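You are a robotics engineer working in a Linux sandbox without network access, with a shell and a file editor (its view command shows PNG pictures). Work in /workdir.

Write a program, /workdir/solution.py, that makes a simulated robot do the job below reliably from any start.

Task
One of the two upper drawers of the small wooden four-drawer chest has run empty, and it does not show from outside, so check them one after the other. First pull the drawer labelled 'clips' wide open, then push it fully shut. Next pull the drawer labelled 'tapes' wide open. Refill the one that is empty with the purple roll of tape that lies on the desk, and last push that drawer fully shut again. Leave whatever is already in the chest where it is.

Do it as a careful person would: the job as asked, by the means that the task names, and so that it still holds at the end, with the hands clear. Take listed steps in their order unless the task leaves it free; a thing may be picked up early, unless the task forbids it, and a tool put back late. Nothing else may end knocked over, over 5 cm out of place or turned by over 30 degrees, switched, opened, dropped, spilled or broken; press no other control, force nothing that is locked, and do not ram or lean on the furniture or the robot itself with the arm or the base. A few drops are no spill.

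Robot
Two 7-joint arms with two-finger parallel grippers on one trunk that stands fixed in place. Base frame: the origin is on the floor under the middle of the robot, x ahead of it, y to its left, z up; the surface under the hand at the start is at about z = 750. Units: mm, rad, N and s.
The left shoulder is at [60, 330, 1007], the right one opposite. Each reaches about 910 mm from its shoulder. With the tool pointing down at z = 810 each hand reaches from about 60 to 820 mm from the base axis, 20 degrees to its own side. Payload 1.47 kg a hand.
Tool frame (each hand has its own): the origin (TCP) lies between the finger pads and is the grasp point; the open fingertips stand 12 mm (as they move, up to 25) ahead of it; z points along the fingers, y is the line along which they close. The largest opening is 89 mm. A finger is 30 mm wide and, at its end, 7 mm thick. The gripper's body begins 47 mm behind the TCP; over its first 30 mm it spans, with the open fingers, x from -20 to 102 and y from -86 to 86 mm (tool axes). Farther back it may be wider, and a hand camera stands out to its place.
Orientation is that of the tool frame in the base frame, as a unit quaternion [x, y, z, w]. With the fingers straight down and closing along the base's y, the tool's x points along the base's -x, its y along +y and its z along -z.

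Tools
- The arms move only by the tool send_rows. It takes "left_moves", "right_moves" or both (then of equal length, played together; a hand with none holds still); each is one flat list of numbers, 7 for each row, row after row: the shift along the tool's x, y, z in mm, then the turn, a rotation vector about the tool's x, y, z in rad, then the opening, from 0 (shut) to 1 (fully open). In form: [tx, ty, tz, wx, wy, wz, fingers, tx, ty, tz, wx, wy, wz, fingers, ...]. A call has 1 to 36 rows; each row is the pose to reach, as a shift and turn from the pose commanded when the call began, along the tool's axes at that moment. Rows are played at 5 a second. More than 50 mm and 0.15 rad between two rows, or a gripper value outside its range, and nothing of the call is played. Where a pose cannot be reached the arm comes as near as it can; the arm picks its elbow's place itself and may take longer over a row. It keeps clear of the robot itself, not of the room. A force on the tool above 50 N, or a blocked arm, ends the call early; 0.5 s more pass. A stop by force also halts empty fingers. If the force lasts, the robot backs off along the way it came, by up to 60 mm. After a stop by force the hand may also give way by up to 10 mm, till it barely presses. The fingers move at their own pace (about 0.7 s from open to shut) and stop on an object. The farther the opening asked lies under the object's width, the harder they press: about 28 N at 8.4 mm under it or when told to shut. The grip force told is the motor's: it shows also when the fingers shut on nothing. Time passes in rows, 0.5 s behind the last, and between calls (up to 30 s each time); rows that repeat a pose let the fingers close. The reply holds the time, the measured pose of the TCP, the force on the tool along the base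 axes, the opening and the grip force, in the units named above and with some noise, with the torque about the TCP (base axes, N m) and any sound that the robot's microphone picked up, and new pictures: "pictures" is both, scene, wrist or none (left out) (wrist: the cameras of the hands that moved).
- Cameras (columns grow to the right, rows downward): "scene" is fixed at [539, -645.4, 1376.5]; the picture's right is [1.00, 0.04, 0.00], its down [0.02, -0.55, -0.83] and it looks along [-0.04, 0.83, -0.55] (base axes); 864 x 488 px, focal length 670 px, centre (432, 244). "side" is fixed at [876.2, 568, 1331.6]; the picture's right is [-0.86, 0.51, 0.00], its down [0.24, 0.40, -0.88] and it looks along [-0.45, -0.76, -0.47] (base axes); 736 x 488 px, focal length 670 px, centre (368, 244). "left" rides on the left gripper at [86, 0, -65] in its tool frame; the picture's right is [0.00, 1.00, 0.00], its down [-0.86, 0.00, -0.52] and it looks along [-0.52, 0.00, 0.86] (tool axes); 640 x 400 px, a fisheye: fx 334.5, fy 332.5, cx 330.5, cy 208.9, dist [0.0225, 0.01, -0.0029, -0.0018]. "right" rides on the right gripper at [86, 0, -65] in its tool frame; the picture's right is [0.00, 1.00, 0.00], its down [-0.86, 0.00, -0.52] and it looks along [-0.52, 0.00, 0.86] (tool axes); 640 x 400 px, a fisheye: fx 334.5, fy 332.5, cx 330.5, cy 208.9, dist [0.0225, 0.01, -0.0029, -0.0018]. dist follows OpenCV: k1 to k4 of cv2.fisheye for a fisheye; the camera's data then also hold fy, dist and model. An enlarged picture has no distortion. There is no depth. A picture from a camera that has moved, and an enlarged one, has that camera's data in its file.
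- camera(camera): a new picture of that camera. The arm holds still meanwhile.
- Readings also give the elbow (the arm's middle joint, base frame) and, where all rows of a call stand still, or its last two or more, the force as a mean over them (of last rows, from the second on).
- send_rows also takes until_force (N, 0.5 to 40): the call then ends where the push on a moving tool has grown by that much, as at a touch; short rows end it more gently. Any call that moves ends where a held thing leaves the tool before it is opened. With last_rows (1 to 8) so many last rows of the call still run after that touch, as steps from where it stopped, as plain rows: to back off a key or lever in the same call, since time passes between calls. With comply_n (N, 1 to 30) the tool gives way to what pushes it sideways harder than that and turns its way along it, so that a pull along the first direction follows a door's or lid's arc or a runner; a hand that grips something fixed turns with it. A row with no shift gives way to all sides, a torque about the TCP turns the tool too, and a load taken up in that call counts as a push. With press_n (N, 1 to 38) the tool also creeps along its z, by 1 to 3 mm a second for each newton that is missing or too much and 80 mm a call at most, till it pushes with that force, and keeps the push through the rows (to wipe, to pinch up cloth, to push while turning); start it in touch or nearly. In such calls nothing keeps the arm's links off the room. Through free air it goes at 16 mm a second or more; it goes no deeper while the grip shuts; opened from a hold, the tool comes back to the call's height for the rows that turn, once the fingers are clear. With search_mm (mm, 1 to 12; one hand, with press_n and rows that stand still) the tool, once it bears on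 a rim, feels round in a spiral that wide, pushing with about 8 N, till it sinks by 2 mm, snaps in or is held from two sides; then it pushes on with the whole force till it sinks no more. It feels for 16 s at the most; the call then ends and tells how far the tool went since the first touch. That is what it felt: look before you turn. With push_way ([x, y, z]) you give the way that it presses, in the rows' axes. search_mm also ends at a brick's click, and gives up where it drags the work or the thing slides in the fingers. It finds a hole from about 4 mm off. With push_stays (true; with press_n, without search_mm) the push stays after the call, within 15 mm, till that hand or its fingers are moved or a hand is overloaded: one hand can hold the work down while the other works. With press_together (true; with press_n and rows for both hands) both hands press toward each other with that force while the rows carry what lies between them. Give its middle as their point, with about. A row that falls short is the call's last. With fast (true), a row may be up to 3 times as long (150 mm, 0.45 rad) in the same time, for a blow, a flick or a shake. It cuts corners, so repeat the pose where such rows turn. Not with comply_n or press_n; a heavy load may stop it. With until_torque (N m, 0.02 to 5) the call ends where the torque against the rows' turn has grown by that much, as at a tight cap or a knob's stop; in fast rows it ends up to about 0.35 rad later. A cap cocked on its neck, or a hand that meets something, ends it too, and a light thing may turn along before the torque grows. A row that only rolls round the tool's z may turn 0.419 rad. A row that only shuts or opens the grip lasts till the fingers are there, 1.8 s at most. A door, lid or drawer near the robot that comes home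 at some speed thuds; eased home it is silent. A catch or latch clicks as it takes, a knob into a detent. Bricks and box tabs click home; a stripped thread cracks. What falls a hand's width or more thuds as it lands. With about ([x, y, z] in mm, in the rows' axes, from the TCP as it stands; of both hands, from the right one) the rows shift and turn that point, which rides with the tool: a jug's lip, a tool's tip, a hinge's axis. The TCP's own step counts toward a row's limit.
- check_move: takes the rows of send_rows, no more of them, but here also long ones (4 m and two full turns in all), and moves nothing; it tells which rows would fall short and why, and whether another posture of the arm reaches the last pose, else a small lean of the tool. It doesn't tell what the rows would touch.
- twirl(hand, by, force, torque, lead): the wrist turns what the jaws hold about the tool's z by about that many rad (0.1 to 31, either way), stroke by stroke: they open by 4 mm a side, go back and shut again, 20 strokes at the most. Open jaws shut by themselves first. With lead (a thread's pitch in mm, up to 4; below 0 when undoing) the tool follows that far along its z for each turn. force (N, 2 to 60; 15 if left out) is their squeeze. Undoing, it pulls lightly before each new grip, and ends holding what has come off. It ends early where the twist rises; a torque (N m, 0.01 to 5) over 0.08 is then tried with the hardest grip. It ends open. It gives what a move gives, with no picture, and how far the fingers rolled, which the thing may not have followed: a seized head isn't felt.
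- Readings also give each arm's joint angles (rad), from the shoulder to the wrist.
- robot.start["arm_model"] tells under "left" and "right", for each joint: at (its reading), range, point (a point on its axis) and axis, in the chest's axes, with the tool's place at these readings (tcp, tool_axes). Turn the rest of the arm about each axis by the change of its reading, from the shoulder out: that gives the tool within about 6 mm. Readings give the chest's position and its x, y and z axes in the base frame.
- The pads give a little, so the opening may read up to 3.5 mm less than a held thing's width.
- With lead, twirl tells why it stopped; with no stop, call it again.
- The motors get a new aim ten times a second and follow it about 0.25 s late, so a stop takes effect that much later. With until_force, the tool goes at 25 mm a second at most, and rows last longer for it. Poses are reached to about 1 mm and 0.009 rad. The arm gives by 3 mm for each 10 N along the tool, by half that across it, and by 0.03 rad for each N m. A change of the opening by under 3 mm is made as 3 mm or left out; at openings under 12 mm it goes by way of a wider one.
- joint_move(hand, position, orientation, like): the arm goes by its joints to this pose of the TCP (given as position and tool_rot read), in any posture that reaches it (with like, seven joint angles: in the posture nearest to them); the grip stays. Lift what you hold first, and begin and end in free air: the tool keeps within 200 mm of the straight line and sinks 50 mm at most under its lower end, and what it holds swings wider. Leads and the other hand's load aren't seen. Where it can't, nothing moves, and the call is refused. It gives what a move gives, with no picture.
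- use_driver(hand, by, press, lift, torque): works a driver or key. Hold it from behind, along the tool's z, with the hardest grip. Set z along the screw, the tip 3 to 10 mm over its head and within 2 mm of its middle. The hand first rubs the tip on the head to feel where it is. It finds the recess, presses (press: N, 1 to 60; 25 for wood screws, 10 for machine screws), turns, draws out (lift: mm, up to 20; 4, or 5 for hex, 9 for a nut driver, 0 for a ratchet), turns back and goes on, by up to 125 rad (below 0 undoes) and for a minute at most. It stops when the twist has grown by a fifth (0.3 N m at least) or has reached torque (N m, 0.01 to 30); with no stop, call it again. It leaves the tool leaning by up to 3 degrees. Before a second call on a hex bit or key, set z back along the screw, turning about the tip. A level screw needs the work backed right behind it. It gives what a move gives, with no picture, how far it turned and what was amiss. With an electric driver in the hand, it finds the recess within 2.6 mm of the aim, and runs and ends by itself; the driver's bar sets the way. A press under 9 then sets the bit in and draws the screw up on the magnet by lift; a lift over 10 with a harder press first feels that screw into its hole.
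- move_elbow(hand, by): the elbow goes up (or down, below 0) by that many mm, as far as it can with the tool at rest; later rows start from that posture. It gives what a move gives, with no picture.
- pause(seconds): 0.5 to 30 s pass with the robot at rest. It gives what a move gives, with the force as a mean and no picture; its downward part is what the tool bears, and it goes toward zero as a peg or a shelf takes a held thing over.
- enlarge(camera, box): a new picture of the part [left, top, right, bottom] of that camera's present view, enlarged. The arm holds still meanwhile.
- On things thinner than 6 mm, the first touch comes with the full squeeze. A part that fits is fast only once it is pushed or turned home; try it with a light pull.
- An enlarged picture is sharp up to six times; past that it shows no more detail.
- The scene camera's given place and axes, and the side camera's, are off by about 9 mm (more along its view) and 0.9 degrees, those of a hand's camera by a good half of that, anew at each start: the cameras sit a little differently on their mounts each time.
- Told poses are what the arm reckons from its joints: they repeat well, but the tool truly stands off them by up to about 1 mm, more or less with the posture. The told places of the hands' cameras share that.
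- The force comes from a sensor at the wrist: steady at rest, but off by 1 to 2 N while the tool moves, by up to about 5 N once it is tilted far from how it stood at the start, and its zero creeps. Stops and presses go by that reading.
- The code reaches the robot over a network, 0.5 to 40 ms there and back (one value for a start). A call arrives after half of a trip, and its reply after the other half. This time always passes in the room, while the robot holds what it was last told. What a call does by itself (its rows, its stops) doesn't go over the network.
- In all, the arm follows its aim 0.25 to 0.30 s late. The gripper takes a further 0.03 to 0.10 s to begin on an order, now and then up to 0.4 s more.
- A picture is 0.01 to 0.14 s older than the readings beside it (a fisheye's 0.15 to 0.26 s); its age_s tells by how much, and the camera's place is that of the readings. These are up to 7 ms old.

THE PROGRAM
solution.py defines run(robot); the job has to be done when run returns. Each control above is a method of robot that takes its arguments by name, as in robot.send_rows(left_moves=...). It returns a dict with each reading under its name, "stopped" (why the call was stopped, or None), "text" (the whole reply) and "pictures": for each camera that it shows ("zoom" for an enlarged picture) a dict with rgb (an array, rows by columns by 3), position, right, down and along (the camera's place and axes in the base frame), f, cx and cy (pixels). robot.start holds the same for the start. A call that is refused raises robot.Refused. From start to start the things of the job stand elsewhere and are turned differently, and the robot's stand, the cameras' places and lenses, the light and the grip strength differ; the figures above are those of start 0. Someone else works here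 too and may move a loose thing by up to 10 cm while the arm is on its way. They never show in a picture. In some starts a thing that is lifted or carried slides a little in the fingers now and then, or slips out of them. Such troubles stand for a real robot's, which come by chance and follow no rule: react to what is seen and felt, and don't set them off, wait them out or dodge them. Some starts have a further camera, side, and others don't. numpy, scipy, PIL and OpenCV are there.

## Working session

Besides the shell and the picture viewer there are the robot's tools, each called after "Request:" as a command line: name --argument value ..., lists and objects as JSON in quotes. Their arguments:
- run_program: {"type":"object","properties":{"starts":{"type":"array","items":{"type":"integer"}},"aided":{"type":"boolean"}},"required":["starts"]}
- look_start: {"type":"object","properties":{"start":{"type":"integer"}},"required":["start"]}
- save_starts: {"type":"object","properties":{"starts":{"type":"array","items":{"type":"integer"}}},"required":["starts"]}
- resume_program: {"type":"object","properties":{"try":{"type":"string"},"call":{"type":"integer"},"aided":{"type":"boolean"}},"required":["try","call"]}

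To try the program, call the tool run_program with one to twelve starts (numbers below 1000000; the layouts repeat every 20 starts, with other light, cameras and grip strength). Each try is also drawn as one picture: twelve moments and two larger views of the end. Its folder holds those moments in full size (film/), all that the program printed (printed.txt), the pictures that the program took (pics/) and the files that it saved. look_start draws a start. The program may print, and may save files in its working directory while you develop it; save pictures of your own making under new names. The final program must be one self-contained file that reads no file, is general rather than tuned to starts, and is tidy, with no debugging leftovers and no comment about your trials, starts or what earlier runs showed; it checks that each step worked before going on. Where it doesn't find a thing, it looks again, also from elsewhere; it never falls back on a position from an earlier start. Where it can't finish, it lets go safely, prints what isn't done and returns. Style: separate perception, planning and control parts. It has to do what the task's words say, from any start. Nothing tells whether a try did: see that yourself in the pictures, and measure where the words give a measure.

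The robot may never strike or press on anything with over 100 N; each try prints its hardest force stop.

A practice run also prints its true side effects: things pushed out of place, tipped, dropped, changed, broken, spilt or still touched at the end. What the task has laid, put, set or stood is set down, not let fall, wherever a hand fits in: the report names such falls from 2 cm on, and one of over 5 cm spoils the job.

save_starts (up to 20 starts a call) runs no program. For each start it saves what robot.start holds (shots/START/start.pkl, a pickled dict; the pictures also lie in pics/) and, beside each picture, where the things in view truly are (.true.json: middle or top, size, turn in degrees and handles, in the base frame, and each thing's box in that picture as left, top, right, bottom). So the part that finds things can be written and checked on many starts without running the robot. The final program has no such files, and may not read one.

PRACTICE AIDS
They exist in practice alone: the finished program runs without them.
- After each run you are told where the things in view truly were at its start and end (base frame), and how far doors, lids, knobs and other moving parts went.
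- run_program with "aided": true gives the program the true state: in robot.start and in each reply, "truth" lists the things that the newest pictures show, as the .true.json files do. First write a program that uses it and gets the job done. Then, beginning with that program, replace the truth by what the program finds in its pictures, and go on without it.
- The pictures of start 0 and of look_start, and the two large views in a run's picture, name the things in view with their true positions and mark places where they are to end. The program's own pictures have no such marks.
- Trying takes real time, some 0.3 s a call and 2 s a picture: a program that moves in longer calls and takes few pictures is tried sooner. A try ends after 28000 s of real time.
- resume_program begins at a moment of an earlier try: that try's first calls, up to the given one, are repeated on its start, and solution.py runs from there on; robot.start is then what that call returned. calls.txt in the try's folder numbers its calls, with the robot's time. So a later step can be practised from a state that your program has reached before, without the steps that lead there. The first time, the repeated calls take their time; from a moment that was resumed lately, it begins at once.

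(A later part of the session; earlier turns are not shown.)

Request:
run_program --starts '[18,16,3,12,7,9]' --aided true

```text
start 18: the program ran to its end; ended at 64 s after 57 calls; force stops 0; side effects: none; picture: runs/005_start18/film.png
truly, at the start (base frame, mm): 'clips' drawer middle [801.0, -89.0, 817.0], slid to 0.0 (shut 0.0, open 90.0); 'tapes' drawer middle [801.0, -20.0, 817.0], slid to 0.0 (shut 0.0, open 90.0); plum washi tape middle [620.0, 329.0, 758.0], turned -63.0 degrees
truly, at the end (base frame, mm): 'clips' drawer middle [802.0, -88.0, 817.0], slid to 0.1 (shut 0.0, open 90.0); 'tapes' drawer middle [712.0, -19.0, 817.0], slid to 90.0 (shut 0.0, open 90.0); plum washi tape middle [620.0, 329.0, 758.0], turned -63.0 degrees; 'tapes' drawer top [720.0, -19.0, 805.0], turned -90.0 degrees; small drawer chest middle [812.0, -54.0, 799.0], turned -90.0 degrees; 'erasers' drawer middle [802.0, -19.0, 770.0], slid to 0.0 (shut 0.0, open 90.0); 'spare' drawer middle [802.0, -88.0, 770.0], slid to 0.1 (shut 0.0, open 90.0); eraser middle [600.0, -200.0, 756.0], turned -90.0 degrees; misspelt label middle [745.0, -240.0, 750.0], turned -66.0 degrees; label printer's power key middle [816.0, -234.0, 788.0], slid to -0.0 (shut 0.0, open 2.0); print key middle [816.0, -282.0, 788.0], slid to -0.0 (shut 0.0, open 2.0); label printer middle [860.0, -260.0, 768.0], turned -90.0 degrees; cassette flap middle [890.0, -260.0, 785.0], turned to -0.0 degrees (shut 0.0, open 110.0); HB pencil middle [1016.0, -85.0, 754.0], turned -90.0 degrees; 2B pencil middle [1016.0, -118.0, 754.0], turned -92.0 degrees; sage brush pen middle [918.0, 246.0, 767.0], turned 13.0 degrees
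truly, parts that move: 'clips' drawer slides from 0 (shut) to 90 (open) mm: 0 at the start, 0 to 90 on the way, 0.1 at the end; 'tapes' drawer slides from 0 (shut) to 90 (open) mm: 0 at the start, 0 to 90 on the way, 90 at the end; 'erasers' drawer slides from 0 (shut) to 90 (open) mm: 0 at the start, 0 to 0 on the way, 0 at the end; 'spare' drawer slides from 0 (shut) to 90 (open) mm: 0 at the start, 0 to 0.1 on the way, 0.1 at the end; label printer's power key slides from 0 (shut) to 2 (open) mm: -0 at the start, -0 to -0 on the way, -0 at the end; print key slides from 0 (shut) to 2 (open) mm: -0 at the start, -0 to -0 on the way, -0 at the end; cassette flap turns from 0 (shut) to 110 (open) degrees: -0 at the start, -0 to -0 on the way, -0 at the end; planner cover turns from 0 (shut) to 180 (open) degrees: 177.9 at the start, 177.9 to 177.9 on the way, 177.9 at the end
825.] err [ 0.  -0.4  0. ] 0.002 F [0.1, -1.3, 0.6] w 12.9 23.1 None t 28.4
go [633. -89. 825.] err [ 0.5  0.2 -0.1] 0.001 F [1.3, -0.2, 0.1] w 12.9 23.2 None t 31.6
     [("'tapes", 0.0, [801.0, -20.0, 817.0]), ('plum w', 0, [620.0, 329.0, 758.0]), ('small ', 0, [810.0, -54.0, 799.0])] []
go [633. -89. 825.] err [-0.1  0.7  0.1] 0.001 F [0.2, -0.2, 0.2] w 26.9 0.1 None t 32.9
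go [614. -89. 835.] err [-0.8 -0.4  0.2] 0.001 F [0.3, -0.1, 0.6] w 26.9 0.0 None t 34.1
go [614. -89. 915.] err [-0.1  0.1 -0.2] 0.003 F [-0.1, -0.4, 0.1] w 88.7 0.0 None t 35.2
go [720.9 -89.  944.5] err [-0.2  0.3  0.4] 0.001 F [0.0, -0.2, 0.4] w 88.7 0.1 None t 36.7
go [614. -89. 915.] err [-0.6  0.3  0.1] 0.001 F [0.2, 0.0, 0.2] w 0.0 17.9 None t 38.1
go [609. -89. 825.] err [ 0.  -0.2 -0.6] 0.003 F [0.1, -0.1, 0.4] w 0.0 17.9 None t 39.5
go [702. -89. 825.] err [0.  0.8 0.1] 0.003 F [0.0, -0.3, 0.4] w 0.0 17.9 None t 42.1
go [714. -89. 825.] err [-0.7  0.  -0.5] 0.003 F [-1.5, -0.8, -0.6] w 0.0 17.4 None t 44.2
     [("'tapes", 0.0, [803.0, -20.0, 817.0]), ('plum w', 0, [620.0, 329.0, 758.0]), ('small ', 0, [812.0, -55.0, 799.0])] []
go [689. -89. 825.] err [-0.5 -0.2  0.1] 0.003 F [0.1, -0.1, 0.3] w 0.0 18.6 None t 45.4
go [700.8 -54.5 885.6] err [-0.1  0.6  0.7] 0.003 F [0.1, -0.2, 0.2] w 88.4 0.1 None t 46.5
go [699. -20. 835.] err [-0.6  0.8 -0.2] 0.003 F [0.1, -0.2, 0.5] w 31.6 0.1 None t 48.0
go [724. -20. 825.] err [-0.5  0.4  0.2] 0.003 F [0.1, -0.3, 0.3] w 31.6 0.0 None t 49.6
go [724. -20. 825.] err [-0.5 -0.1  0.5] 0.002 F [0.0, -2.1, 0.7] w 12.9 22.7 None t 51.1
go [633. -20. 825.] err [ 0.1 -0.3  0.2] 0.002 F [0.9, -0.2, 0.3] w 12.9 22.8 None t 54.3
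     [("'tapes", 90.0, [712.0, -19.0, 817.0]), ('plum w', 0, [620.0, 329.0, 758.0]), ('small ', 0, [812.0, -54.0, 799.0])] []
go [633. -20. 825.] err [0.  0.  0.2] 0.002 F [0.0, -0.3, 0.1] w 26.9 0.0 None t 55.6
go [614. -20. 835.] err [-0.4  0.  -0.2] 0.002 F [0.0, -0.4, 0.2] w 26.9 0.1 None t 56.8
go [614. -20. 915.] err [-0.1 -0.2  0.2] 0.004 F [0.0, -0.1, 0.4] w 88.7 0.1 None t 58.3
go [720.9 -20.  944.5] err [-0.4  0.3  0. ] 0.005 F [0.0, 0.3, 0.2] w 88.7 0.0 None t 59.8
side 0 every row is in reach | every row is in reach
side 5 every row is in reach | every row is in reach
side 10 every row is in reach | every row is in reach
side 15 every row is in reach | every row is in reach
go [686. -40. 910.] err [0.3 0.3 0. ] 0.006 F [-0.1, 0.0, 0.0] w 88.7 0.1 None t 63.7
[0.834, 0.822, -0.588, 1.166, 0.3, 1.133, -1.246]

start 16: the program ran to its end; ended at 63 s after 57 calls; force stops 0; side effects: none; picture: runs/005_start16/film.png
truly, at the start (base frame, mm): 'clips' drawer middle [801.0, -190.0, 817.0], slid to 0.0 (shut 0.0, open 90.0); 'tapes' drawer middle [801.0, -121.0, 817.0], slid to 0.0 (shut 0.0, open 90.0); plum washi tape middle [667.0, 20.0, 758.0], turned -127.0 degrees; 'tapes' drawer top [809.0, -121.0, 805.0], turned -90.0 degrees; eraser middle [600.0, -300.0, 756.0], turned -90.0 degrees
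truly, at the end (base frame, mm): 'clips' drawer middle [801.0, -190.0, 817.0], slid to 0.1 (shut 0.0, open 90.0); 'tapes' drawer middle [711.0, -121.0, 817.0], slid to 90.0 (shut 0.0, open 90.0); plum washi tape middle [667.0, 20.0, 758.0], turned -127.0 degrees; 'tapes' drawer top [719.0, -121.0, 805.0], turned -90.0 degrees; small drawer chest middle [810.0, -155.0, 799.0], turned -90.0 degrees; 'erasers' drawer middle [801.0, -121.0, 770.0], slid to 0.0 (shut 0.0, open 90.0); 'spare' drawer middle [801.0, -190.0, 770.0], slid to 0.1 (shut 0.0, open 90.0); eraser middle [600.0, -300.0, 756.0], turned -90.0 degrees; misspelt label middle [745.0, -340.0, 750.0], turned -66.0 degrees; label printer's power key middle [816.0, -334.0, 788.0], slid to -0.0 (shut 0.0, open 2.0); print key middle [816.0, -382.0, 788.0], slid to -0.0 (shut 0.0, open 2.0); label printer middle [860.0, -360.0, 768.0], turned -90.0 degrees; cassette flap middle [890.0, -360.0, 785.0], turned to -0.0 degrees (shut 0.0, open 110.0); HB pencil middle [1016.0, -185.0, 754.0], turned -90.0 degrees; 2B pencil middle [1016.0, -218.0, 754.0], turned -92.0 degrees; sage brush pen middle [918.0, 146.0, 767.0], turned 13.0 degrees
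truly, parts that move: 'clips' drawer slides from 0 (shut) to 90 (open) mm: 0 at the start, 0 to 90 on the way, 0.1 at the end; 'tapes' drawer slides from 0 (shut) to 90 (open) mm: 0 at the start, 0 to 90 on the way, 90 at the end; 'erasers' drawer slides from 0 (shut) to 90 (open) mm: 0 at the start, 0 to 0 on the way, 0 at the end; 'spare' drawer slides from 0 (shut) to 90 (open) mm: 0 at the start, 0 to 0.1 on the way, 0.1 at the end; label printer's power key slides from 0 (shut) to 2 (open) mm: -0 at the start, -0 to -0 on the way, -0 at the end; print key slides from 0 (shut) to 2 (open) mm: -0 at the start, -0 to -0 on the way, -0 at the end; cassette flap turns from 0 (shut) to 110 (open) degrees: -0 at the start, -0 to -0 on the way, -0 at the end; binder clip lever turns from 0 (shut) to 68 (open) degrees: 31.4 at the start, 31.4 to 31.4 on the way, 31.4 at the end
90.  825.] err [-0.2 -0.2 -0.5] 0.004 F [0.4, 0.2, 0.0] w 12.9 26.1 None t 32.5
     [("'tapes", 0.0, [800.0, -121.0, 817.0]), ('plum w', 0, [667.0, 20.0, 758.0]), ('small ', 0, [809.0, -155.0, 799.0])] []
go [ 633. -190.  825.] err [-0.1 -0.1 -0.4] 0.005 F [0.0, 0.0, 0.0] w 26.7 0.0 None t 33.8
go [ 614. -190.  835.] err [-0.8  0.2  0.5] 0.001 F [0.2, 0.1, 0.0] w 26.7 0.0 None t 34.9
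go [ 614. -190.  915.] err [-0.3  0.3 -0.9] 0.002 F [0.2, 0.7, -0.1] w 88.5 0.0 None t 36.0
go [ 720.9 -190.   944.5] err [-0.7 -0.2 -0.6] 0.005 F [0.4, -0.2, -0.3] w 88.5 0.0 None t 37.3
go [ 614. -190.  915.] err [-0.6  0.   0. ] 0.001 F [0.2, -0.3, 0.2] w 0.0 21.1 None t 38.6
go [ 609. -190.  825.] err [-0.7 -0.1 -0.6] 0.003 F [0.0, 0.3, 0.1] w 0.0 21.1 None t 40.0
go [ 702. -190.  825.] err [-0.7 -0.6 -0.9] 0.006 F [-0.1, 0.1, -0.1] w 0.0 20.8 None t 42.6
go [ 714. -190.  825.] err [-0.5 -0.5 -1.3] 0.005 F [-1.5, -0.3, -0.1] w 0.0 20.2 None t 44.7
     [("'tapes", 0.0, [801.0, -121.0, 817.0]), ('plum w', 0, [667.0, 20.0, 758.0]), ('small ', 0, [811.0, -155.0, 799.0])] ['heard: thud']
go [ 689. -190.  825.] err [-1.   0.2 -0.7] 0.004 F [0.0, 0.2, 0.1] w 0.0 21.5 None t 45.8
go [ 700.8 -155.5  885.6] err [-0.8  0.2 -0.6] 0.003 F [0.2, 0.1, -0.1] w 88.5 0.1 None t 46.9
go [ 699. -121.  835.] err [-0.8 -0.1 -0.4] 0.005 F [-0.1, -0.1, -0.1] w 31.2 0.1 None t 48.3
go [ 724. -121.  825.] err [-1.   0.  -0.8] 0.005 F [-0.1, 0.1, 0.0] w 31.2 0.0 None t 49.8
go [ 724. -121.  825.] err [-1.  -0.1 -0.7] 0.005 F [0.3, -0.1, 0.1] w 12.9 25.6 None t 51.5
go [ 633. -121.  825.] err [ 0.  -0.3 -0.8] 0.005 F [0.5, -0.1, 0.0] w 12.9 26.2 None t 54.6
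     [("'tapes", 90.0, [711.0, -121.0, 817.0]), ('plum w', 0, [667.0, 20.0, 758.0]), ('small ', 0, [810.0, -155.0, 799.0])] []
go [ 633. -121.  825.] err [ 0.  -0.3 -0.8] 0.005 F [0.0, 0.1, 0.0] w 26.7 0.1 None t 55.9
go [ 614. -121.  835.] err [-0.9 -0.5 -1.2] 0.005 F [-0.1, 0.1, 0.0] w 26.7 0.0 None t 57.0
go [ 614. -121.  915.] err [-0.4 -0.6 -0.9] 0.003 F [0.1, -0.1, -0.4] w 88.8 0.1 None t 57.9
go [ 720.9 -121.   944.5] err [-0.8 -0.2 -1.1] 0.005 F [-0.2, 0.2, -0.5] w 88.8 0.1 None t 59.2
side 0 every row is in reach | every row is in reach
side 5 every row is in reach | every row is in reach
side 10 every row is in reach | every row is in reach
side 15 every row is in reach | every row is in reach
go [ 686. -141.  910.] err [-0.5  0.  -0.7] 0.004 F [-0.1, 0.1, 0.0] w 88.8 0.1 None t 62.8
[2.875, -0.768, -2.255, 1.41, -0.798, 1.173, -0.82]

start 3: the program ran to its end; ended at 62 s after 57 calls; force stops 0; side effects: none; picture: runs/005_start3/film.png
truly, at the start (base frame, mm): 'clips' drawer middle [701.0, -90.0, 817.0], slid to 0.0 (shut 0.0, open 90.0); 'tapes' drawer middle [701.0, -21.0, 817.0], slid to 0.0 (shut 0.0, open 90.0); plum washi tape middle [557.0, -32.0, 758.0], turned -140.0 degrees; 'tapes' drawer top [709.0, -21.0, 805.0], turned -90.0 degrees; eraser middle [500.0, -200.0, 756.0], turned -90.0 degrees; misspelt label middle [645.0, -240.0, 750.0], turned -66.0 degrees; label printer's power key middle [716.0, -234.0, 788.0], slid to -0.0 (shut 0.0, open 2.0); print key middle [716.0, -282.0, 788.0], slid to -0.0 (shut 0.0, open 2.0)
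truly, at the end (base frame, mm): 'clips' drawer middle [702.0, -90.0, 817.0], slid to 0.0 (shut 0.0, open 90.0); 'tapes' drawer middle [612.0, -21.0, 817.0], slid to 90.0 (shut 0.0, open 90.0); plum washi tape middle [546.0, 66.0, 758.0], turned -149.0 degrees; 'tapes' drawer top [619.0, -21.0, 805.0], turned -90.0 degrees; small drawer chest middle [711.0, -55.0, 799.0], turned -90.0 degrees; 'erasers' drawer middle [701.0, -21.0, 770.0], slid to 0.0 (shut 0.0, open 90.0); 'spare' drawer middle [702.0, -90.0, 770.0], slid to 0.0 (shut 0.0, open 90.0); eraser middle [500.0, -200.0, 756.0], turned -90.0 degrees; misspelt label middle [645.0, -240.0, 750.0], turned -66.0 degrees; label printer's power key middle [716.0, -234.0, 788.0], slid to -0.0 (shut 0.0, open 2.0); print key middle [716.0, -282.0, 788.0], slid to -0.0 (shut 0.0, open 2.0); label printer middle [760.0, -260.0, 768.0], turned -90.0 degrees; cassette flap middle [790.0, -260.0, 785.0], turned to -0.0 degrees (shut 0.0, open 110.0); HB pencil middle [916.0, -85.0, 754.0], turned -90.0 degrees; 2B pencil middle [916.0, -118.0, 754.0], turned -92.0 degrees; sage brush pen middle [818.0, 246.0, 767.0], turned 13.0 degrees
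truly, parts that move: 'clips' drawer slides from 0 (shut) to 90 (open) mm: 0 at the start, 0 to 90 on the way, 0 at the end; 'tapes' drawer slides from 0 (shut) to 90 (open) mm: 0 at the start, 0 to 90 on the way, 90 at the end; label printer's power key slides from 0 (shut) to 2 (open) mm: -0 at the start, -0 to -0 on the way, -0 at the end; print key slides from 0 (shut) to 2 (open) mm: -0 at the start, -0 to -0 on the way, -0 at the end; 'erasers' drawer slides from 0 (shut) to 90 (open) mm: 0 at the start, 0 to 0 on the way, 0 at the end; 'spare' drawer slides from 0 (shut) to 90 (open) mm: 0 at the start, 0 to 0 on the way, 0 at the end; cassette flap turns from 0 (shut) to 110 (open) degrees: -0 at the start, -0 to -0 on the way, -0 at the end; binder clip lever turns from 0 (shut) to 67 (open) degrees: -0 at the start, -0 to -0 on the way, -0 at the end
24. -90. 825.] err [-0.1 -0.2  0.2] 0.005 F [0.4, 0.3, 0.1] w 12.8 28.3 None t 27.2
go [533. -90. 825.] err [ 0.5 -0.4  0.4] 0.003 F [2.2, -0.1, 0.2] w 12.8 28.3 None t 30.3
     [("'tapes", 0.0, [701.0, -21.0, 817.0]), ('plum w', 0, [557.0, -32.0, 758.0]), ('small ', 0, [710.0, -55.0, 799.0])] []
go [533. -90. 825.] err [-0.5 -0.3  0.3] 0.003 F [0.9, 0.3, 0.0] w 26.9 0.0 None t 31.7
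go [514. -90. 835.] err [-0.4 -0.6 -0.6] 0.002 F [0.8, 0.2, 0.0] w 26.9 0.1 None t 32.8
go [514. -90. 915.] err [-0.3  0.   0. ] 0.002 F [0.8, 0.5, 0.2] w 88.3 0.0 None t 34.3
go [620.9 -90.  944.5] err [0.  0.2 0.2] 0.003 F [0.3, 0.2, 0.3] w 88.3 0.1 None t 35.6
go [514. -90. 915.] err [-0.5  0.  -0.2] 0.003 F [0.9, 0.3, 0.3] w 0.0 19.9 None t 37.0
go [509. -90. 825.] err [-0.7 -0.4 -0.3] 0.002 F [0.9, 0.5, 0.4] w 0.0 20.2 None t 38.4
go [602. -90. 825.] err [-0.1 -0.4 -0.5] 0.003 F [0.9, 0.4, 0.3] w 0.0 20.2 None t 41.0
go [614. -90. 825.] err [-0.7 -0.3 -0.7] 0.004 F [-0.7, -0.2, 0.2] w 0.0 22.0 None t 43.1
     [("'tapes", 0.0, [702.0, -21.0, 817.0]), ('plum w', 0, [557.0, -32.0, 758.0]), ('small ', 0, [711.0, -55.0, 799.0])] []
go [589. -90. 825.] err [ 0.1 -0.2 -0.4] 0.002 F [1.0, 0.4, 0.0] w 0.0 19.6 None t 44.2
go [600.8 -55.5 885.6] err [-0.3 -0.1  0.4] 0.003 F [0.8, 0.3, 0.1] w 89.0 0.1 None t 45.4
go [599. -21. 835.] err [-0.4 -0.2  0.1] 0.004 F [0.9, 0.3, 0.1] w 30.7 0.2 None t 46.8
go [624. -21. 825.] err [ 0.  -0.2 -0.7] 0.004 F [1.0, 0.3, 0.3] w 30.7 0.1 None t 48.3
go [624. -21. 825.] err [-0.1 -0.5 -0.6] 0.002 F [0.4, -0.6, 0.7] w 12.8 27.6 None t 50.0
go [533. -21. 825.] err [ 0.7 -0.7 -0.9] 0.002 F [2.3, -0.1, 0.3] w 12.8 27.9 None t 53.2
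     [("'tapes", 90.0, [612.0, -21.0, 817.0]), ('plum w', 0, [557.0, -32.0, 758.0]), ('small ', 0, [711.0, -55.0, 799.0])] []
go [533. -21. 825.] err [-0.2 -0.6 -0.8] 0.002 F [1.0, 0.2, 0.3] w 26.9 0.0 None t 54.5
go [514. -21. 835.] err [ 0.1 -0.3 -0.6] 0.003 F [1.0, 0.3, 0.3] w 26.2 0.1 None t 55.7
go [514. -21. 915.] err [-0.6  0.3  0.1] 0.008 F [0.8, 0.7, 0.6] w 88.3 0.1 None t 56.6
go [620.9 -21.  944.5] err [ 0.3  0.1 -0.4] 0.005 F [0.6, 0.4, 0.3] w 88.3 0.0 None t 58.0
side 0 every row is in reach | every row is in reach
side 5 every row is in reach | every row is in reach
side 10 every row is in reach | every row is in reach
side 15 every row is in reach | every row is in reach
go [586. -41. 910.] err [ 0.1 -0.5 -0.5] 0.002 F [0.5, 0.3, 0.5] w 88.3 0.0 None t 61.5
[1.363, 0.656, -1.016, 1.684, 0.466, 0.997, -1.314]

start 12: the program ran to its end; ended at 60 s after 57 calls; force stops 0; side effects: none; picture: runs/005_start12/film.png
truly, at the start (base frame, mm): 'clips' drawer middle [701.0, -140.0, 817.0], slid to 0.0 (shut 0.0, open 90.0); 'tapes' drawer middle [701.0, -71.0, 817.0], slid to 0.0 (shut 0.0, open 90.0); plum washi tape middle [430.0, 303.0, 758.0], turned -115.0 degrees; 'tapes' drawer top [709.0, -71.0, 805.0], turned -90.0 degrees
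truly, at the end (base frame, mm): 'clips' drawer middle [701.0, -139.0, 817.0], slid to 0.1 (shut 0.0, open 90.0); 'tapes' drawer middle [611.0, -71.0, 817.0], slid to 90.0 (shut 0.0, open 90.0); plum washi tape middle [430.0, 303.0, 758.0], turned -115.0 degrees; 'tapes' drawer top [619.0, -71.0, 805.0], turned -90.0 degrees; small drawer chest middle [710.0, -105.0, 799.0], turned -90.0 degrees; 'erasers' drawer middle [701.0, -70.0, 770.0], slid to 0.0 (shut 0.0, open 90.0); 'spare' drawer middle [701.0, -139.0, 770.0], slid to 0.1 (shut 0.0, open 90.0); label printer's power key middle [716.0, -284.0, 788.0], slid to -0.0 (shut 0.0, open 2.0); eraser middle [500.0, -250.0, 756.0], turned -90.0 degrees; misspelt label middle [645.0, -290.0, 750.0], turned -66.0 degrees; print key middle [716.0, -332.0, 788.0], slid to -0.0 (shut 0.0, open 2.0); label printer middle [760.0, -310.0, 768.0], turned -90.0 degrees; cassette flap middle [790.0, -310.0, 785.0], turned to -0.0 degrees (shut 0.0, open 110.0); HB pencil middle [916.0, -135.0, 754.0], turned -90.0 degrees; 2B pencil middle [916.0, -168.0, 754.0], turned -92.0 degrees; sage brush pen middle [818.0, 196.0, 767.0], turned 13.0 degrees
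truly, parts that move: 'clips' drawer slides from 0 (shut) to 90 (open) mm: 0 at the start, 0 to 90 on the way, 0.1 at the end; 'tapes' drawer slides from 0 (shut) to 90 (open) mm: 0 at the start, 0 to 90 on the way, 90 at the end; 'erasers' drawer slides from 0 (shut) to 90 (open) mm: 0 at the start, 0 to 0 on the way, 0 at the end; 'spare' drawer slides from 0 (shut) to 90 (open) mm: 0 at the start, 0 to 0.1 on the way, 0.1 at the end; label printer's power key slides from 0 (shut) to 2 (open) mm: -0 at the start, -0 to -0 on the way, -0 at the end; print key slides from 0 (shut) to 2 (open) mm: -0 at the start, -0 to -0 on the way, -0 at the end; cassette flap turns from 0 (shut) to 110 (open) degrees: -0 at the start, -0 to -0 on the way, -0 at the end; binder clip lever turns from 0 (shut) to 67 (open) degrees: 32.9 at the start, -0 to 32.9 on the way, -0 at the end
.2, 0.3] w 0.0 22.8 None t 44.2
go [ 600.8 -105.5  885.6] err [-0.1 -0.6  0.9] 0.007 F [0.3, -0.1, 0.3] w 88.8 0.1 None t 45.3
go [599. -71. 835.] err [-0.3  0.   0.5] 0.006 F [0.1, -0.1, 0.2] w 31.7 0.0 None t 46.8
go [624. -71. 825.] err [-0.4  0.2  0.4] 0.005 F [0.2, -0.1, 0.2] w 31.7 0.1 None t 48.4
go [624. -71. 825.] err [-0.5  0.1  0.6] 0.005 F [0.4, -0.7, 0.4] w 12.7 28.6 None t 50.1
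go [533. -71. 825.] err [-0.3 -0.2  0.6] 0.005 F [2.2, -0.9, 0.1] w 12.7 28.2 None t 53.3
     [("'tapes", 90.0, [611.0, -71.0, 817.0]), ('plum w', 0, [430.0, 303.0, 758.0]), ('small ', 0, [710.0, -105.0, 799.0])] []
go [533. -71. 825.] err [-0.3 -0.2  0.6] 0.005 F [0.2, -0.4, 0.0] w 26.9 0.1 None t 54.7
go [514. -71. 835.] err [-0.4 -0.5  0.8] 0.006 F [0.5, 0.0, 0.2] w 26.9 0.1 None t 55.8
go [514. -71. 915.] err [-0.5 -1.   0.9] 0.005 F [-0.3, -0.2, -0.5] w 88.3 0.1 None t 56.8
go [620.9 -71.  944.5] err [-0.1 -0.4  0.2] 0.007 F [0.3, -0.2, -0.1] w 88.3 0.0 None t 58.2
side 0 right hand would fall short: row 1 (row 1: joint 7 at its end (1 is at the shoulder); short by 56.0 mm and 1.431 rad; another posture of the arm reaches the last pose) | right hand would fall short: row 1 (row 1: joint 7 at its end (1 is at the shoulder); short by 101.0 mm and 1.431 rad; another posture of the arm reaches the last pose)
side 5 right hand would fall short: row 1 (row 1: joint 7 at its end (1 is at the shoulder); short by 55.0 mm and 1.431 rad; another posture of the arm reaches the last pose) | right hand would fall short: row 1 (row 1: joint 7 at its end (1 is at the shoulder); short by 101.0 mm and 1.431 rad; another posture of the arm reaches the last pose)
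side 10 right hand would fall short: row 1 (row 1: joint 7 at its end (1 is at the shoulder); short by 55.0 mm and 1.431 rad; another posture of the arm reaches the last pose) | right hand would fall short: row 1 (row 1: joint 7 at its end (1 is at the shoulder); short by 100.0 mm and 1.431 rad; another posture of the arm reaches the last pose)
side 15 right hand would fall short: row 1 (row 1: joint 7 at its end (1 is at the shoulder); short by 55.0 mm and 1.431 rad; another posture of the arm reaches the last pose) | right hand would fall short: row 1 (row 1: joint 7 at its end (1 is at the shoulder); short by 101.0 mm and 1.431 rad; another posture of the arm reaches the last pose)
go [586. -91. 910.] err [30.7 18.  31.4] 1.416 F [0.6, -0.1, 0.1] w 88.3 0.1 None t 59.5
[-1.712, -1.497, 1.243, 1.646, 1.518, 1.634, 3.061]

start 7: the program ran to its end; ended at 60 s after 57 calls; force stops 0; side effects: none; picture: runs/005_start7/film.png
truly, at the start (base frame, mm): 'clips' drawer middle [751.0, -139.0, 817.0], slid to 0.0 (shut 0.0, open 90.0); 'tapes' drawer middle [751.0, -70.0, 817.0], slid to 0.0 (shut 0.0, open 90.0); plum washi tape middle [402.0, 202.0, 758.0], turned 26.0 degrees; eraser middle [550.0, -250.0, 756.0], turned -90.0 degrees
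truly, at the end (base frame, mm): 'clips' drawer middle [752.0, -139.0, 817.0], slid to 0.2 (shut 0.0, open 90.0); 'tapes' drawer middle [662.0, -70.0, 817.0], slid to 90.0 (shut 0.0, open 90.0); plum washi tape middle [402.0, 202.0, 758.0], turned 26.0 degrees; 'tapes' drawer top [670.0, -70.0, 805.0], turned -90.0 degrees; small drawer chest middle [761.0, -104.0, 799.0], turned -90.0 degrees; 'erasers' drawer middle [752.0, -70.0, 770.0], slid to 0.0 (shut 0.0, open 90.0); 'spare' drawer middle [752.0, -139.0, 770.0], slid to 0.0 (shut 0.0, open 90.0); eraser middle [550.0, -250.0, 756.0], turned -90.0 degrees; misspelt label middle [695.0, -290.0, 750.0], turned -66.0 degrees; label printer's power key middle [766.0, -284.0, 788.0], slid to -0.0 (shut 0.0, open 2.0); print key middle [766.0, -332.0, 788.0], slid to -0.0 (shut 0.0, open 2.0); label printer middle [810.0, -310.0, 768.0], turned -90.0 degrees; cassette flap middle [840.0, -310.0, 785.0], turned to -0.0 degrees (shut 0.0, open 110.0); HB pencil middle [966.0, -135.0, 754.0], turned -90.0 degrees; 2B pencil middle [966.0, -168.0, 754.0], turned -92.0 degrees; sage brush pen middle [868.0, 196.0, 767.0], turned 13.0 degrees
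truly, parts that move: 'clips' drawer slides from 0 (shut) to 90 (open) mm: 0 at the start, 0 to 90 on the way, 0.2 at the end; 'tapes' drawer slides from 0 (shut) to 90 (open) mm: 0 at the start, 0 to 90 on the way, 90 at the end; 'erasers' drawer slides from 0 (shut) to 90 (open) mm: 0 at the start, 0 to 0 on the way, 0 at the end; 'spare' drawer slides from 0 (shut) to 90 (open) mm: 0 at the start, 0 to 0 on the way, 0 at the end; label printer's power key slides from 0 (shut) to 2 (open) mm: -0 at the start, -0 to -0 on the way, -0 at the end; print key slides from 0 (shut) to 2 (open) mm: -0 at the start, -0 to -0 on the way, -0 at the end; cassette flap turns from 0 (shut) to 110 (open) degrees: -0 at the start, -0 to -0 on the way, -0 at the end; binder clip lever turns from 0 (shut) to 68 (open) degrees: 31.4 at the start, 31.4 to 31.4 on the way, 31.4 at the end
12.7 21.8 None t 25.8
go [ 583. -139.  825.] err [ 0.1 -0.4 -0.6] 0.003 F [1.9, 0.7, -0.1] w 12.7 21.8 None t 28.9
     [("'tapes", 0.0, [751.0, -71.0, 817.0]), ('plum w', 0, [402.0, 202.0, 758.0]), ('small ', 0, [760.0, -105.0, 799.0])] []
go [ 583. -139.  825.] err [ 0.2 -0.4 -0.6] 0.003 F [0.3, 0.5, -0.2] w 26.7 0.0 None t 30.2
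go [ 564. -139.  835.] err [-0.3 -0.3 -0.2] 0.003 F [0.2, 0.3, -0.3] w 26.7 0.0 None t 31.4
go [ 564. -139.  915.] err [-0.4  0.4  0.3] 0.003 F [0.2, 0.3, -0.4] w 88.3 0.0 None t 32.5
go [ 670.9 -139.   944.5] err [ 0.3  0.5 -0.4] 0.003 F [0.4, 0.1, 0.0] w 88.3 0.1 None t 33.8
go [ 564. -139.  915.] err [-0.1 -0.2 -0.1] 0.004 F [0.1, 0.0, 0.0] w 0.0 17.5 None t 35.0
go [ 559. -139.  825.] err [ 0.  -0.5  0.2] 0.001 F [0.5, 0.4, -0.1] w 0.0 16.9 None t 36.4
go [ 652. -139.  825.] err [-0.1  0.2 -0.4] 0.003 F [0.3, 0.6, 0.1] w 0.0 16.9 None t 38.9
go [ 664. -139.  825.] err [ 0.  -0.4 -0.7] 0.004 F [-1.2, 0.0, -0.2] w 0.0 15.8 None t 41.0
     [("'tapes", 0.0, [752.0, -71.0, 817.0]), ('plum w', 0, [402.0, 202.0, 758.0]), ('small ', 0, [762.0, -105.0, 799.0])] ['heard: thud']
go [ 639. -139.  825.] err [ 0.5 -0.1  0.3] 0.003 F [0.3, 0.3, -0.3] w 0.0 17.1 None t 42.2
go [ 650.8 -104.5  885.6] err [-0.3  0.6  0.5] 0.001 F [0.4, 0.3, -0.3] w 88.3 0.1 None t 43.3
go [649. -70. 835.] err [ 0.1 -0.3 -0.4] 0.002 F [0.5, 0.2, -0.2] w 31.6 0.0 None t 44.7
go [674. -70. 825.] err [ 0.3  0.4 -0.2] 0.002 F [0.3, 0.6, 0.1] w 31.6 0.1 None t 46.3
go [674. -70. 825.] err [ 0.2 -0.1 -0.1] 0.002 F [0.6, 0.4, -0.1] w 12.7 22.0 None t 48.0
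go [583. -70. 825.] err [ 0.9 -0.4 -0.5] 0.002 F [2.8, 0.2, -0.2] w 12.7 21.8 None t 51.1
     [("'tapes", 90.0, [662.0, -70.0, 817.0]), ('plum w', 0, [402.0, 202.0, 758.0]), ('small ', 0, [761.0, -104.0, 799.0])] []
go [583. -70. 825.] err [-0.2  0.  -0.1] 0.002 F [0.4, 0.4, -0.2] w 26.7 0.0 None t 52.5
go [564. -70. 835.] err [-0.2 -0.5 -0.7] 0.002 F [0.4, 0.4, 0.0] w 26.7 0.1 None t 53.6
go [564. -70. 915.] err [-0.9 -0.6 -0.7] 0.005 F [0.4, 0.3, -0.4] w 88.3 0.0 None t 54.6
go [670.9 -70.  944.5] err [-0.5 -0.1 -0.2] 0.005 F [0.2, 0.3, 0.0] w 88.3 0.0 None t 56.1
side 0 every row is in reach | every row is in reach
side 5 every row is in reach | every row is in reach
side 10 every row is in reach | every row is in reach
side 15 every row is in reach | every row is in reach
go [636. -90. 910.] err [-0.1  0.  -0.3] 0.007 F [0.3, 0.2, -0.3] w 88.3 0.2 None t 59.7
[0.874, 0.534, -0.538, 1.607, 0.141, 0.939, -1.218]

start 9: the program ran to its end; ended at 58 s after 57 calls; force stops 0; side effects: none; picture: runs/005_start9/film.png
truly, at the start (base frame, mm): 'clips' drawer middle [701.0, -140.0, 817.0], slid to 0.0 (shut 0.0, open 90.0); 'tapes' drawer middle [701.0, -71.0, 817.0], slid to 0.0 (shut 0.0, open 90.0); plum washi tape middle [448.0, 284.0, 758.0], turned 52.0 degrees; 'tapes' drawer top [709.0, -71.0, 805.0], turned -90.0 degrees; eraser middle [500.0, -250.0, 756.0], turned -90.0 degrees; misspelt label middle [645.0, -290.0, 750.0], turned -66.0 degrees; small drawer chest middle [711.0, -105.0, 799.0], turned -90.0 degrees; 'spare' drawer middle [701.0, -140.0, 770.0], slid to 0.0 (shut 0.0, open 90.0); label printer's power key middle [716.0, -284.0, 788.0], slid to -0.0 (shut 0.0, open 2.0); 'erasers' drawer middle [701.0,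 -71.0, 770.0], slid to 0.0 (shut 0.0, open 90.0); print key middle [716.0, -332.0, 788.0], slid to -0.0 (shut 0.0, open 2.0); label printer middle [760.0, -310.0, 768.0], turned -90.0 degrees
truly, at the end (base frame, mm): 'clips' drawer middle [702.0, -139.0, 817.0], slid to 0.0 (shut 0.0, open 90.0); 'tapes' drawer middle [612.0, -71.0, 817.0], slid to 90.0 (shut 0.0, open 90.0); plum washi tape middle [448.0, 284.0, 758.0], turned 52.0 degrees; 'tapes' drawer top [620.0, -71.0, 805.0], turned -90.0 degrees; small drawer chest middle [711.0, -105.0, 799.0], turned -90.0 degrees; 'erasers' drawer middle [702.0, -70.0, 770.0], slid to 0.0 (shut 0.0, open 90.0); 'spare' drawer middle [702.0, -139.0, 770.0], slid to 0.0 (shut 0.0, open 90.0); eraser middle [500.0, -250.0, 756.0], turned -90.0 degrees; misspelt label middle [645.0, -290.0, 750.0], turned -66.0 degrees; label printer's power key middle [716.0, -284.0, 788.0], slid to -0.0 (shut 0.0, open 2.0); print key middle [716.0, -332.0, 788.0], slid to -0.0 (shut 0.0, open 2.0); label printer middle [760.0, -310.0, 768.0], turned -90.0 degrees; cassette flap middle [790.0, -310.0, 785.0], turned to -0.0 degrees (shut 0.0, open 110.0); HB pencil middle [916.0, -135.0, 754.0], turned -90.0 degrees; 2B pencil middle [916.0, -168.0, 754.0], turned -92.0 degrees; sage brush pen middle [818.0, 196.0, 767.0], turned 13.0 degrees
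truly, parts that move: 'clips' drawer slides from 0 (shut) to 90 (open) mm: 0 at the start, 0 to 90 on the way, 0 at the end; 'tapes' drawer slides from 0 (shut) to 90 (open) mm: 0 at the start, 0 to 90 on the way, 90 at the end; 'spare' drawer slides from 0 (shut) to 90 (open) mm: 0 at the start, 0 to 0 on the way, 0 at the end; label printer's power key slides from 0 (shut) to 2 (open) mm: -0 at the start, -0 to -0 on the way, -0 at the end; 'erasers' drawer slides from 0 (shut) to 90 (open) mm: 0 at the start, 0 to 0 on the way, 0 at the end; print key slides from 0 (shut) to 2 (open) mm: -0 at the start, -0 to -0 on the way, -0 at the end; cassette flap turns from 0 (shut) to 110 (open) degrees: -0 at the start, -0 to -0 on the way, -0 at the end; planner cover turns from 0 (shut) to 180 (open) degrees: 177.9 at the start, 177.9 to 177.9 on the way, 177.9 at the end
.2] w 12.7 27.7 None t 25.1
go [ 533. -140.  825.] err [ 0.3  0.  -0.1] 0.004 F [2.0, 0.7, 0.0] w 12.7 28.1 None t 28.2
     [("'tapes", 0.0, [701.0, -71.0, 817.0]), ('plum w', 0, [448.0, 284.0, 758.0]), ('small ', 0, [710.0, -105.0, 799.0])] []
go [ 533. -140.  825.] err [-0.1  0.  -0.2] 0.004 F [0.0, 0.9, 0.0] w 26.7 0.0 None t 29.5
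go [ 514. -140.  835.] err [-0.4 -0.4 -0.9] 0.004 F [0.1, 0.4, 0.1] w 26.7 0.1 None t 30.6
go [ 514. -140.  915.] err [-1.   0.3  0.2] 0.001 F [-0.3, 0.6, 0.4] w 88.8 0.1 None t 31.6
go [ 620.9 -140.   944.5] err [ 0.1  0.  -0.4] 0.003 F [0.1, 0.6, 0.4] w 88.8 0.1 None t 32.9
go [ 514. -140.  915.] err [-0.4  0.7 -0.3] 0.003 F [0.6, 0.8, -0.2] w 0.0 22.7 None t 34.1
go [ 509. -140.  825.] err [-0.4 -0.1 -0.6] 0.004 F [0.0, 0.6, 0.0] w 0.0 22.7 None t 35.5
go [ 602. -140.  825.] err [-0.2  0.2 -0.5] 0.005 F [0.0, 0.2, 0.2] w 0.0 22.8 None t 38.0
go [ 614. -140.  825.] err [-0.6 -0.8 -0.6] 0.005 F [-1.0, -0.1, 0.4] w 0.0 22.4 None t 40.1
     [("'tapes", 0.0, [702.0, -71.0, 817.0]), ('plum w', 0, [448.0, 284.0, 758.0]), ('small ', 0, [712.0, -106.0, 799.0])] ['heard: thud']
go [ 589. -140.  825.] err [ 0.4 -0.6 -0.2] 0.003 F [0.0, 0.8, 0.0] w 0.0 22.9 None t 41.2
go [ 600.8 -105.5  885.6] err [-0.9  0.1  0.1] 0.004 F [0.1, 0.9, 0.1] w 88.8 0.1 None t 42.4
go [599. -71. 835.] err [-0.6 -0.4 -0.2] 0.002 F [-0.3, 0.6, 0.1] w 31.6 0.0 None t 43.7
go [624. -71. 825.] err [-0.6 -0.1 -0.5] 0.004 F [0.4, 0.7, 0.0] w 31.6 0.1 None t 45.2
go [624. -71. 825.] err [-0.5 -0.6 -0.5] 0.002 F [0.2, 0.1, -0.1] w 12.7 27.6 None t 47.0
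go [533. -71. 825.] err [ 0.2  0.  -0.4] 0.002 F [1.8, 0.6, 0.1] w 12.7 27.7 None t 50.1
     [("'tapes", 90.0, [612.0, -71.0, 817.0]), ('plum w', 0, [448.0, 284.0, 758.0]), ('small ', 0, [711.0, -105.0, 799.0])] []
go [533. -71. 825.] err [-0.7  0.1 -0.3] 0.002 F [0.0, 0.5, -0.1] w 26.7 0.1 None t 51.4
go [514. -71. 835.] err [-0.3 -0.3 -0.6] 0.002 F [0.0, 0.8, 0.1] w 26.7 0.1 None t 52.5
go [514. -71. 915.] err [-0.4 -0.1 -1. ] 0.003 F [0.2, 0.8, -0.5] w 88.3 0.2 None t 53.5
go [620.9 -71.  944.5] err [-0.1 -0.1 -0.7] 0.005 F [0.1, 0.4, 0.0] w 88.8 0.1 None t 54.8
side 0 every row is in reach | every row is in reach
side 5 every row is in reach | every row is in reach
side 10 every row is in reach | every row is in reach
side 15 every row is in reach | every row is in reach
go [586. -91. 910.] err [-0.4 -0.2 -0.8] 0.003 F [-0.3, 0.5, 0.1] w 88.8 0.1 None t 58.3
[1.166, 0.442, -0.789, 1.822, 0.201, 0.885, -1.237]
```

```bash
cd /workdir; python3 - <<'E'
import pickle
for s in range(20):
    d=pickle.load(open(f'shots/{s}/start.pkl','rb'))
    print(s,[round(x,1) for x in d['left_joint angles']],[round(x,1) for x in d['right_joint angles']],d['left_tool_rot'] if abs(d['left_tool_rot'][1])<0.999 else '',d['right_tool_rot'] if abs(d['right_tool_rot'][1])<0.999 else '')
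import cv2,numpy as np
ims=[]
for s in (18,16,3,12,7,9):
    L=pickle.load(open(f'runs/005_start{s}/log.pkl','rb'))
    row=[]
    for tag in ('front','open','sideopen','tape'):
        r=[r for t,r in L if t==tag][0]
        p=list(r['pictures'].values())[0]
        row.append(cv2.resize(p['rgb'][:,:,::-1],(448,280),interpolation=cv2.INTER_AREA))
    ims.append(np.hstack(row))
cv2.imwrite('view/a.jpg',np.vstack(ims))
E
```

```text
0 [0.7, -0.2, -0.0, 1.8, -0.0, 1.6, -2.5] [1.1, -0.5, -0.4, 2.0, -0.2, 1.6, -2.4]  
1 [0.9, -0.3, -0.2, 1.9, -0.1, 1.5, -2.5] [1.1, -0.6, -0.4, 2.1, -0.2, 1.6, -2.4]  
2 [0.7, -0.3, -0.1, 1.8, -0.0, 1.7, -2.5] [1.1, -0.5, -0.4, 2.0, -0.2, 1.6, -2.4]  
3 [0.9, -0.3, -0.2, 1.8, -0.1, 1.7, -2.5] [1.4, -0.6, -0.7, 2.0, -0.4, 1.6, -2.4]  
4 [1.0, -0.5, -0.3, 2.1, -0.1, 1.5, -2.5] [1.1, -0.5, -0.4, 1.9, -0.2, 1.7, -2.4]  
5 [0.9, -0.3, -0.2, 1.9, -0.1, 1.6, -2.5] [1.1, -0.4, -0.4, 1.9, -0.1, 1.6, -2.4]  
6 [1.1, -0.5, -0.4, 2.0, -0.2, 1.6, -2.4] [1.2, -0.5, -0.5, 2.0, -0.2, 1.6, -2.4]  
7 [0.9, -0.4, -0.3, 2.0, -0.1, 1.5, -2.5] [1.1, -0.5, -0.4, 2.1, -0.2, 1.6, -2.4]  
8 [0.7, -0.3, -0.1, 2.0, -0.0, 1.5, -2.5] [1.1, -0.5, -0.4, 2.0, -0.2, 1.7, -2.4]  
9 [0.8, -0.4, -0.2, 2.1, -0.1, 1.4, -2.5] [1.4, -0.6, -0.8, 2.1, -0.4, 1.4, -2.4]  
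10 [1.4, -0.4, -0.8, 2.0, -0.3, 1.4, -2.5] [1.4, -0.5, -0.8, 2.0, -0.4, 1.5, -2.4]  
11 [0.8, -0.3, -0.1, 1.9, -0.0, 1.5, -2.5] [1.4, -0.6, -0.8, 2.0, -0.4, 1.5, -2.4]  
12 [0.9, -0.2, -0.2, 1.8, -0.0, 1.6, -2.5] [-0.8, -0.3, -0.0, 1.9, -0.0, 1.5, 2.3]  
13 [0.6, -0.2, 0.1, 2.0, 0.0, 1.4, -2.5] [1.3, -0.7, -0.7, 2.1, -0.5, 1.6, -2.4]  
14 [0.9, -0.3, -0.3, 2.0, -0.1, 1.5, -2.5] [1.1, -0.6, -0.4, 2.1, -0.3, 1.6, -2.4]  
15 [0.7, -0.3, -0.1, 2.0, -0.0, 1.4, -2.5] [1.3, -0.8, -0.7, 2.0, -0.5, 1.8, -2.4]  
16 [0.2, 0.1, 0.3, 1.6, -0.0, 1.5, -2.6] [1.3, -0.8, -0.7, 2.0, -0.5, 1.8, -2.4]  
17 [0.9, -0.4, -0.3, 1.9, -0.1, 1.6, -2.5] [1.1, -0.6, -0.4, 2.0, -0.2, 1.6, -2.4]  
18 [0.9, -0.4, -0.3, 2.0, -0.1, 1.5, -2.5] [1.1, -0.5, -0.4, 1.9, -0.2, 1.7, -2.4]  
19 [0.8, -0.2, -0.1, 1.9, -0.0, 1.5, -2.5] [1.4, -0.6, -0.8, 2.1, -0.4, 1.5, -2.4]  
```

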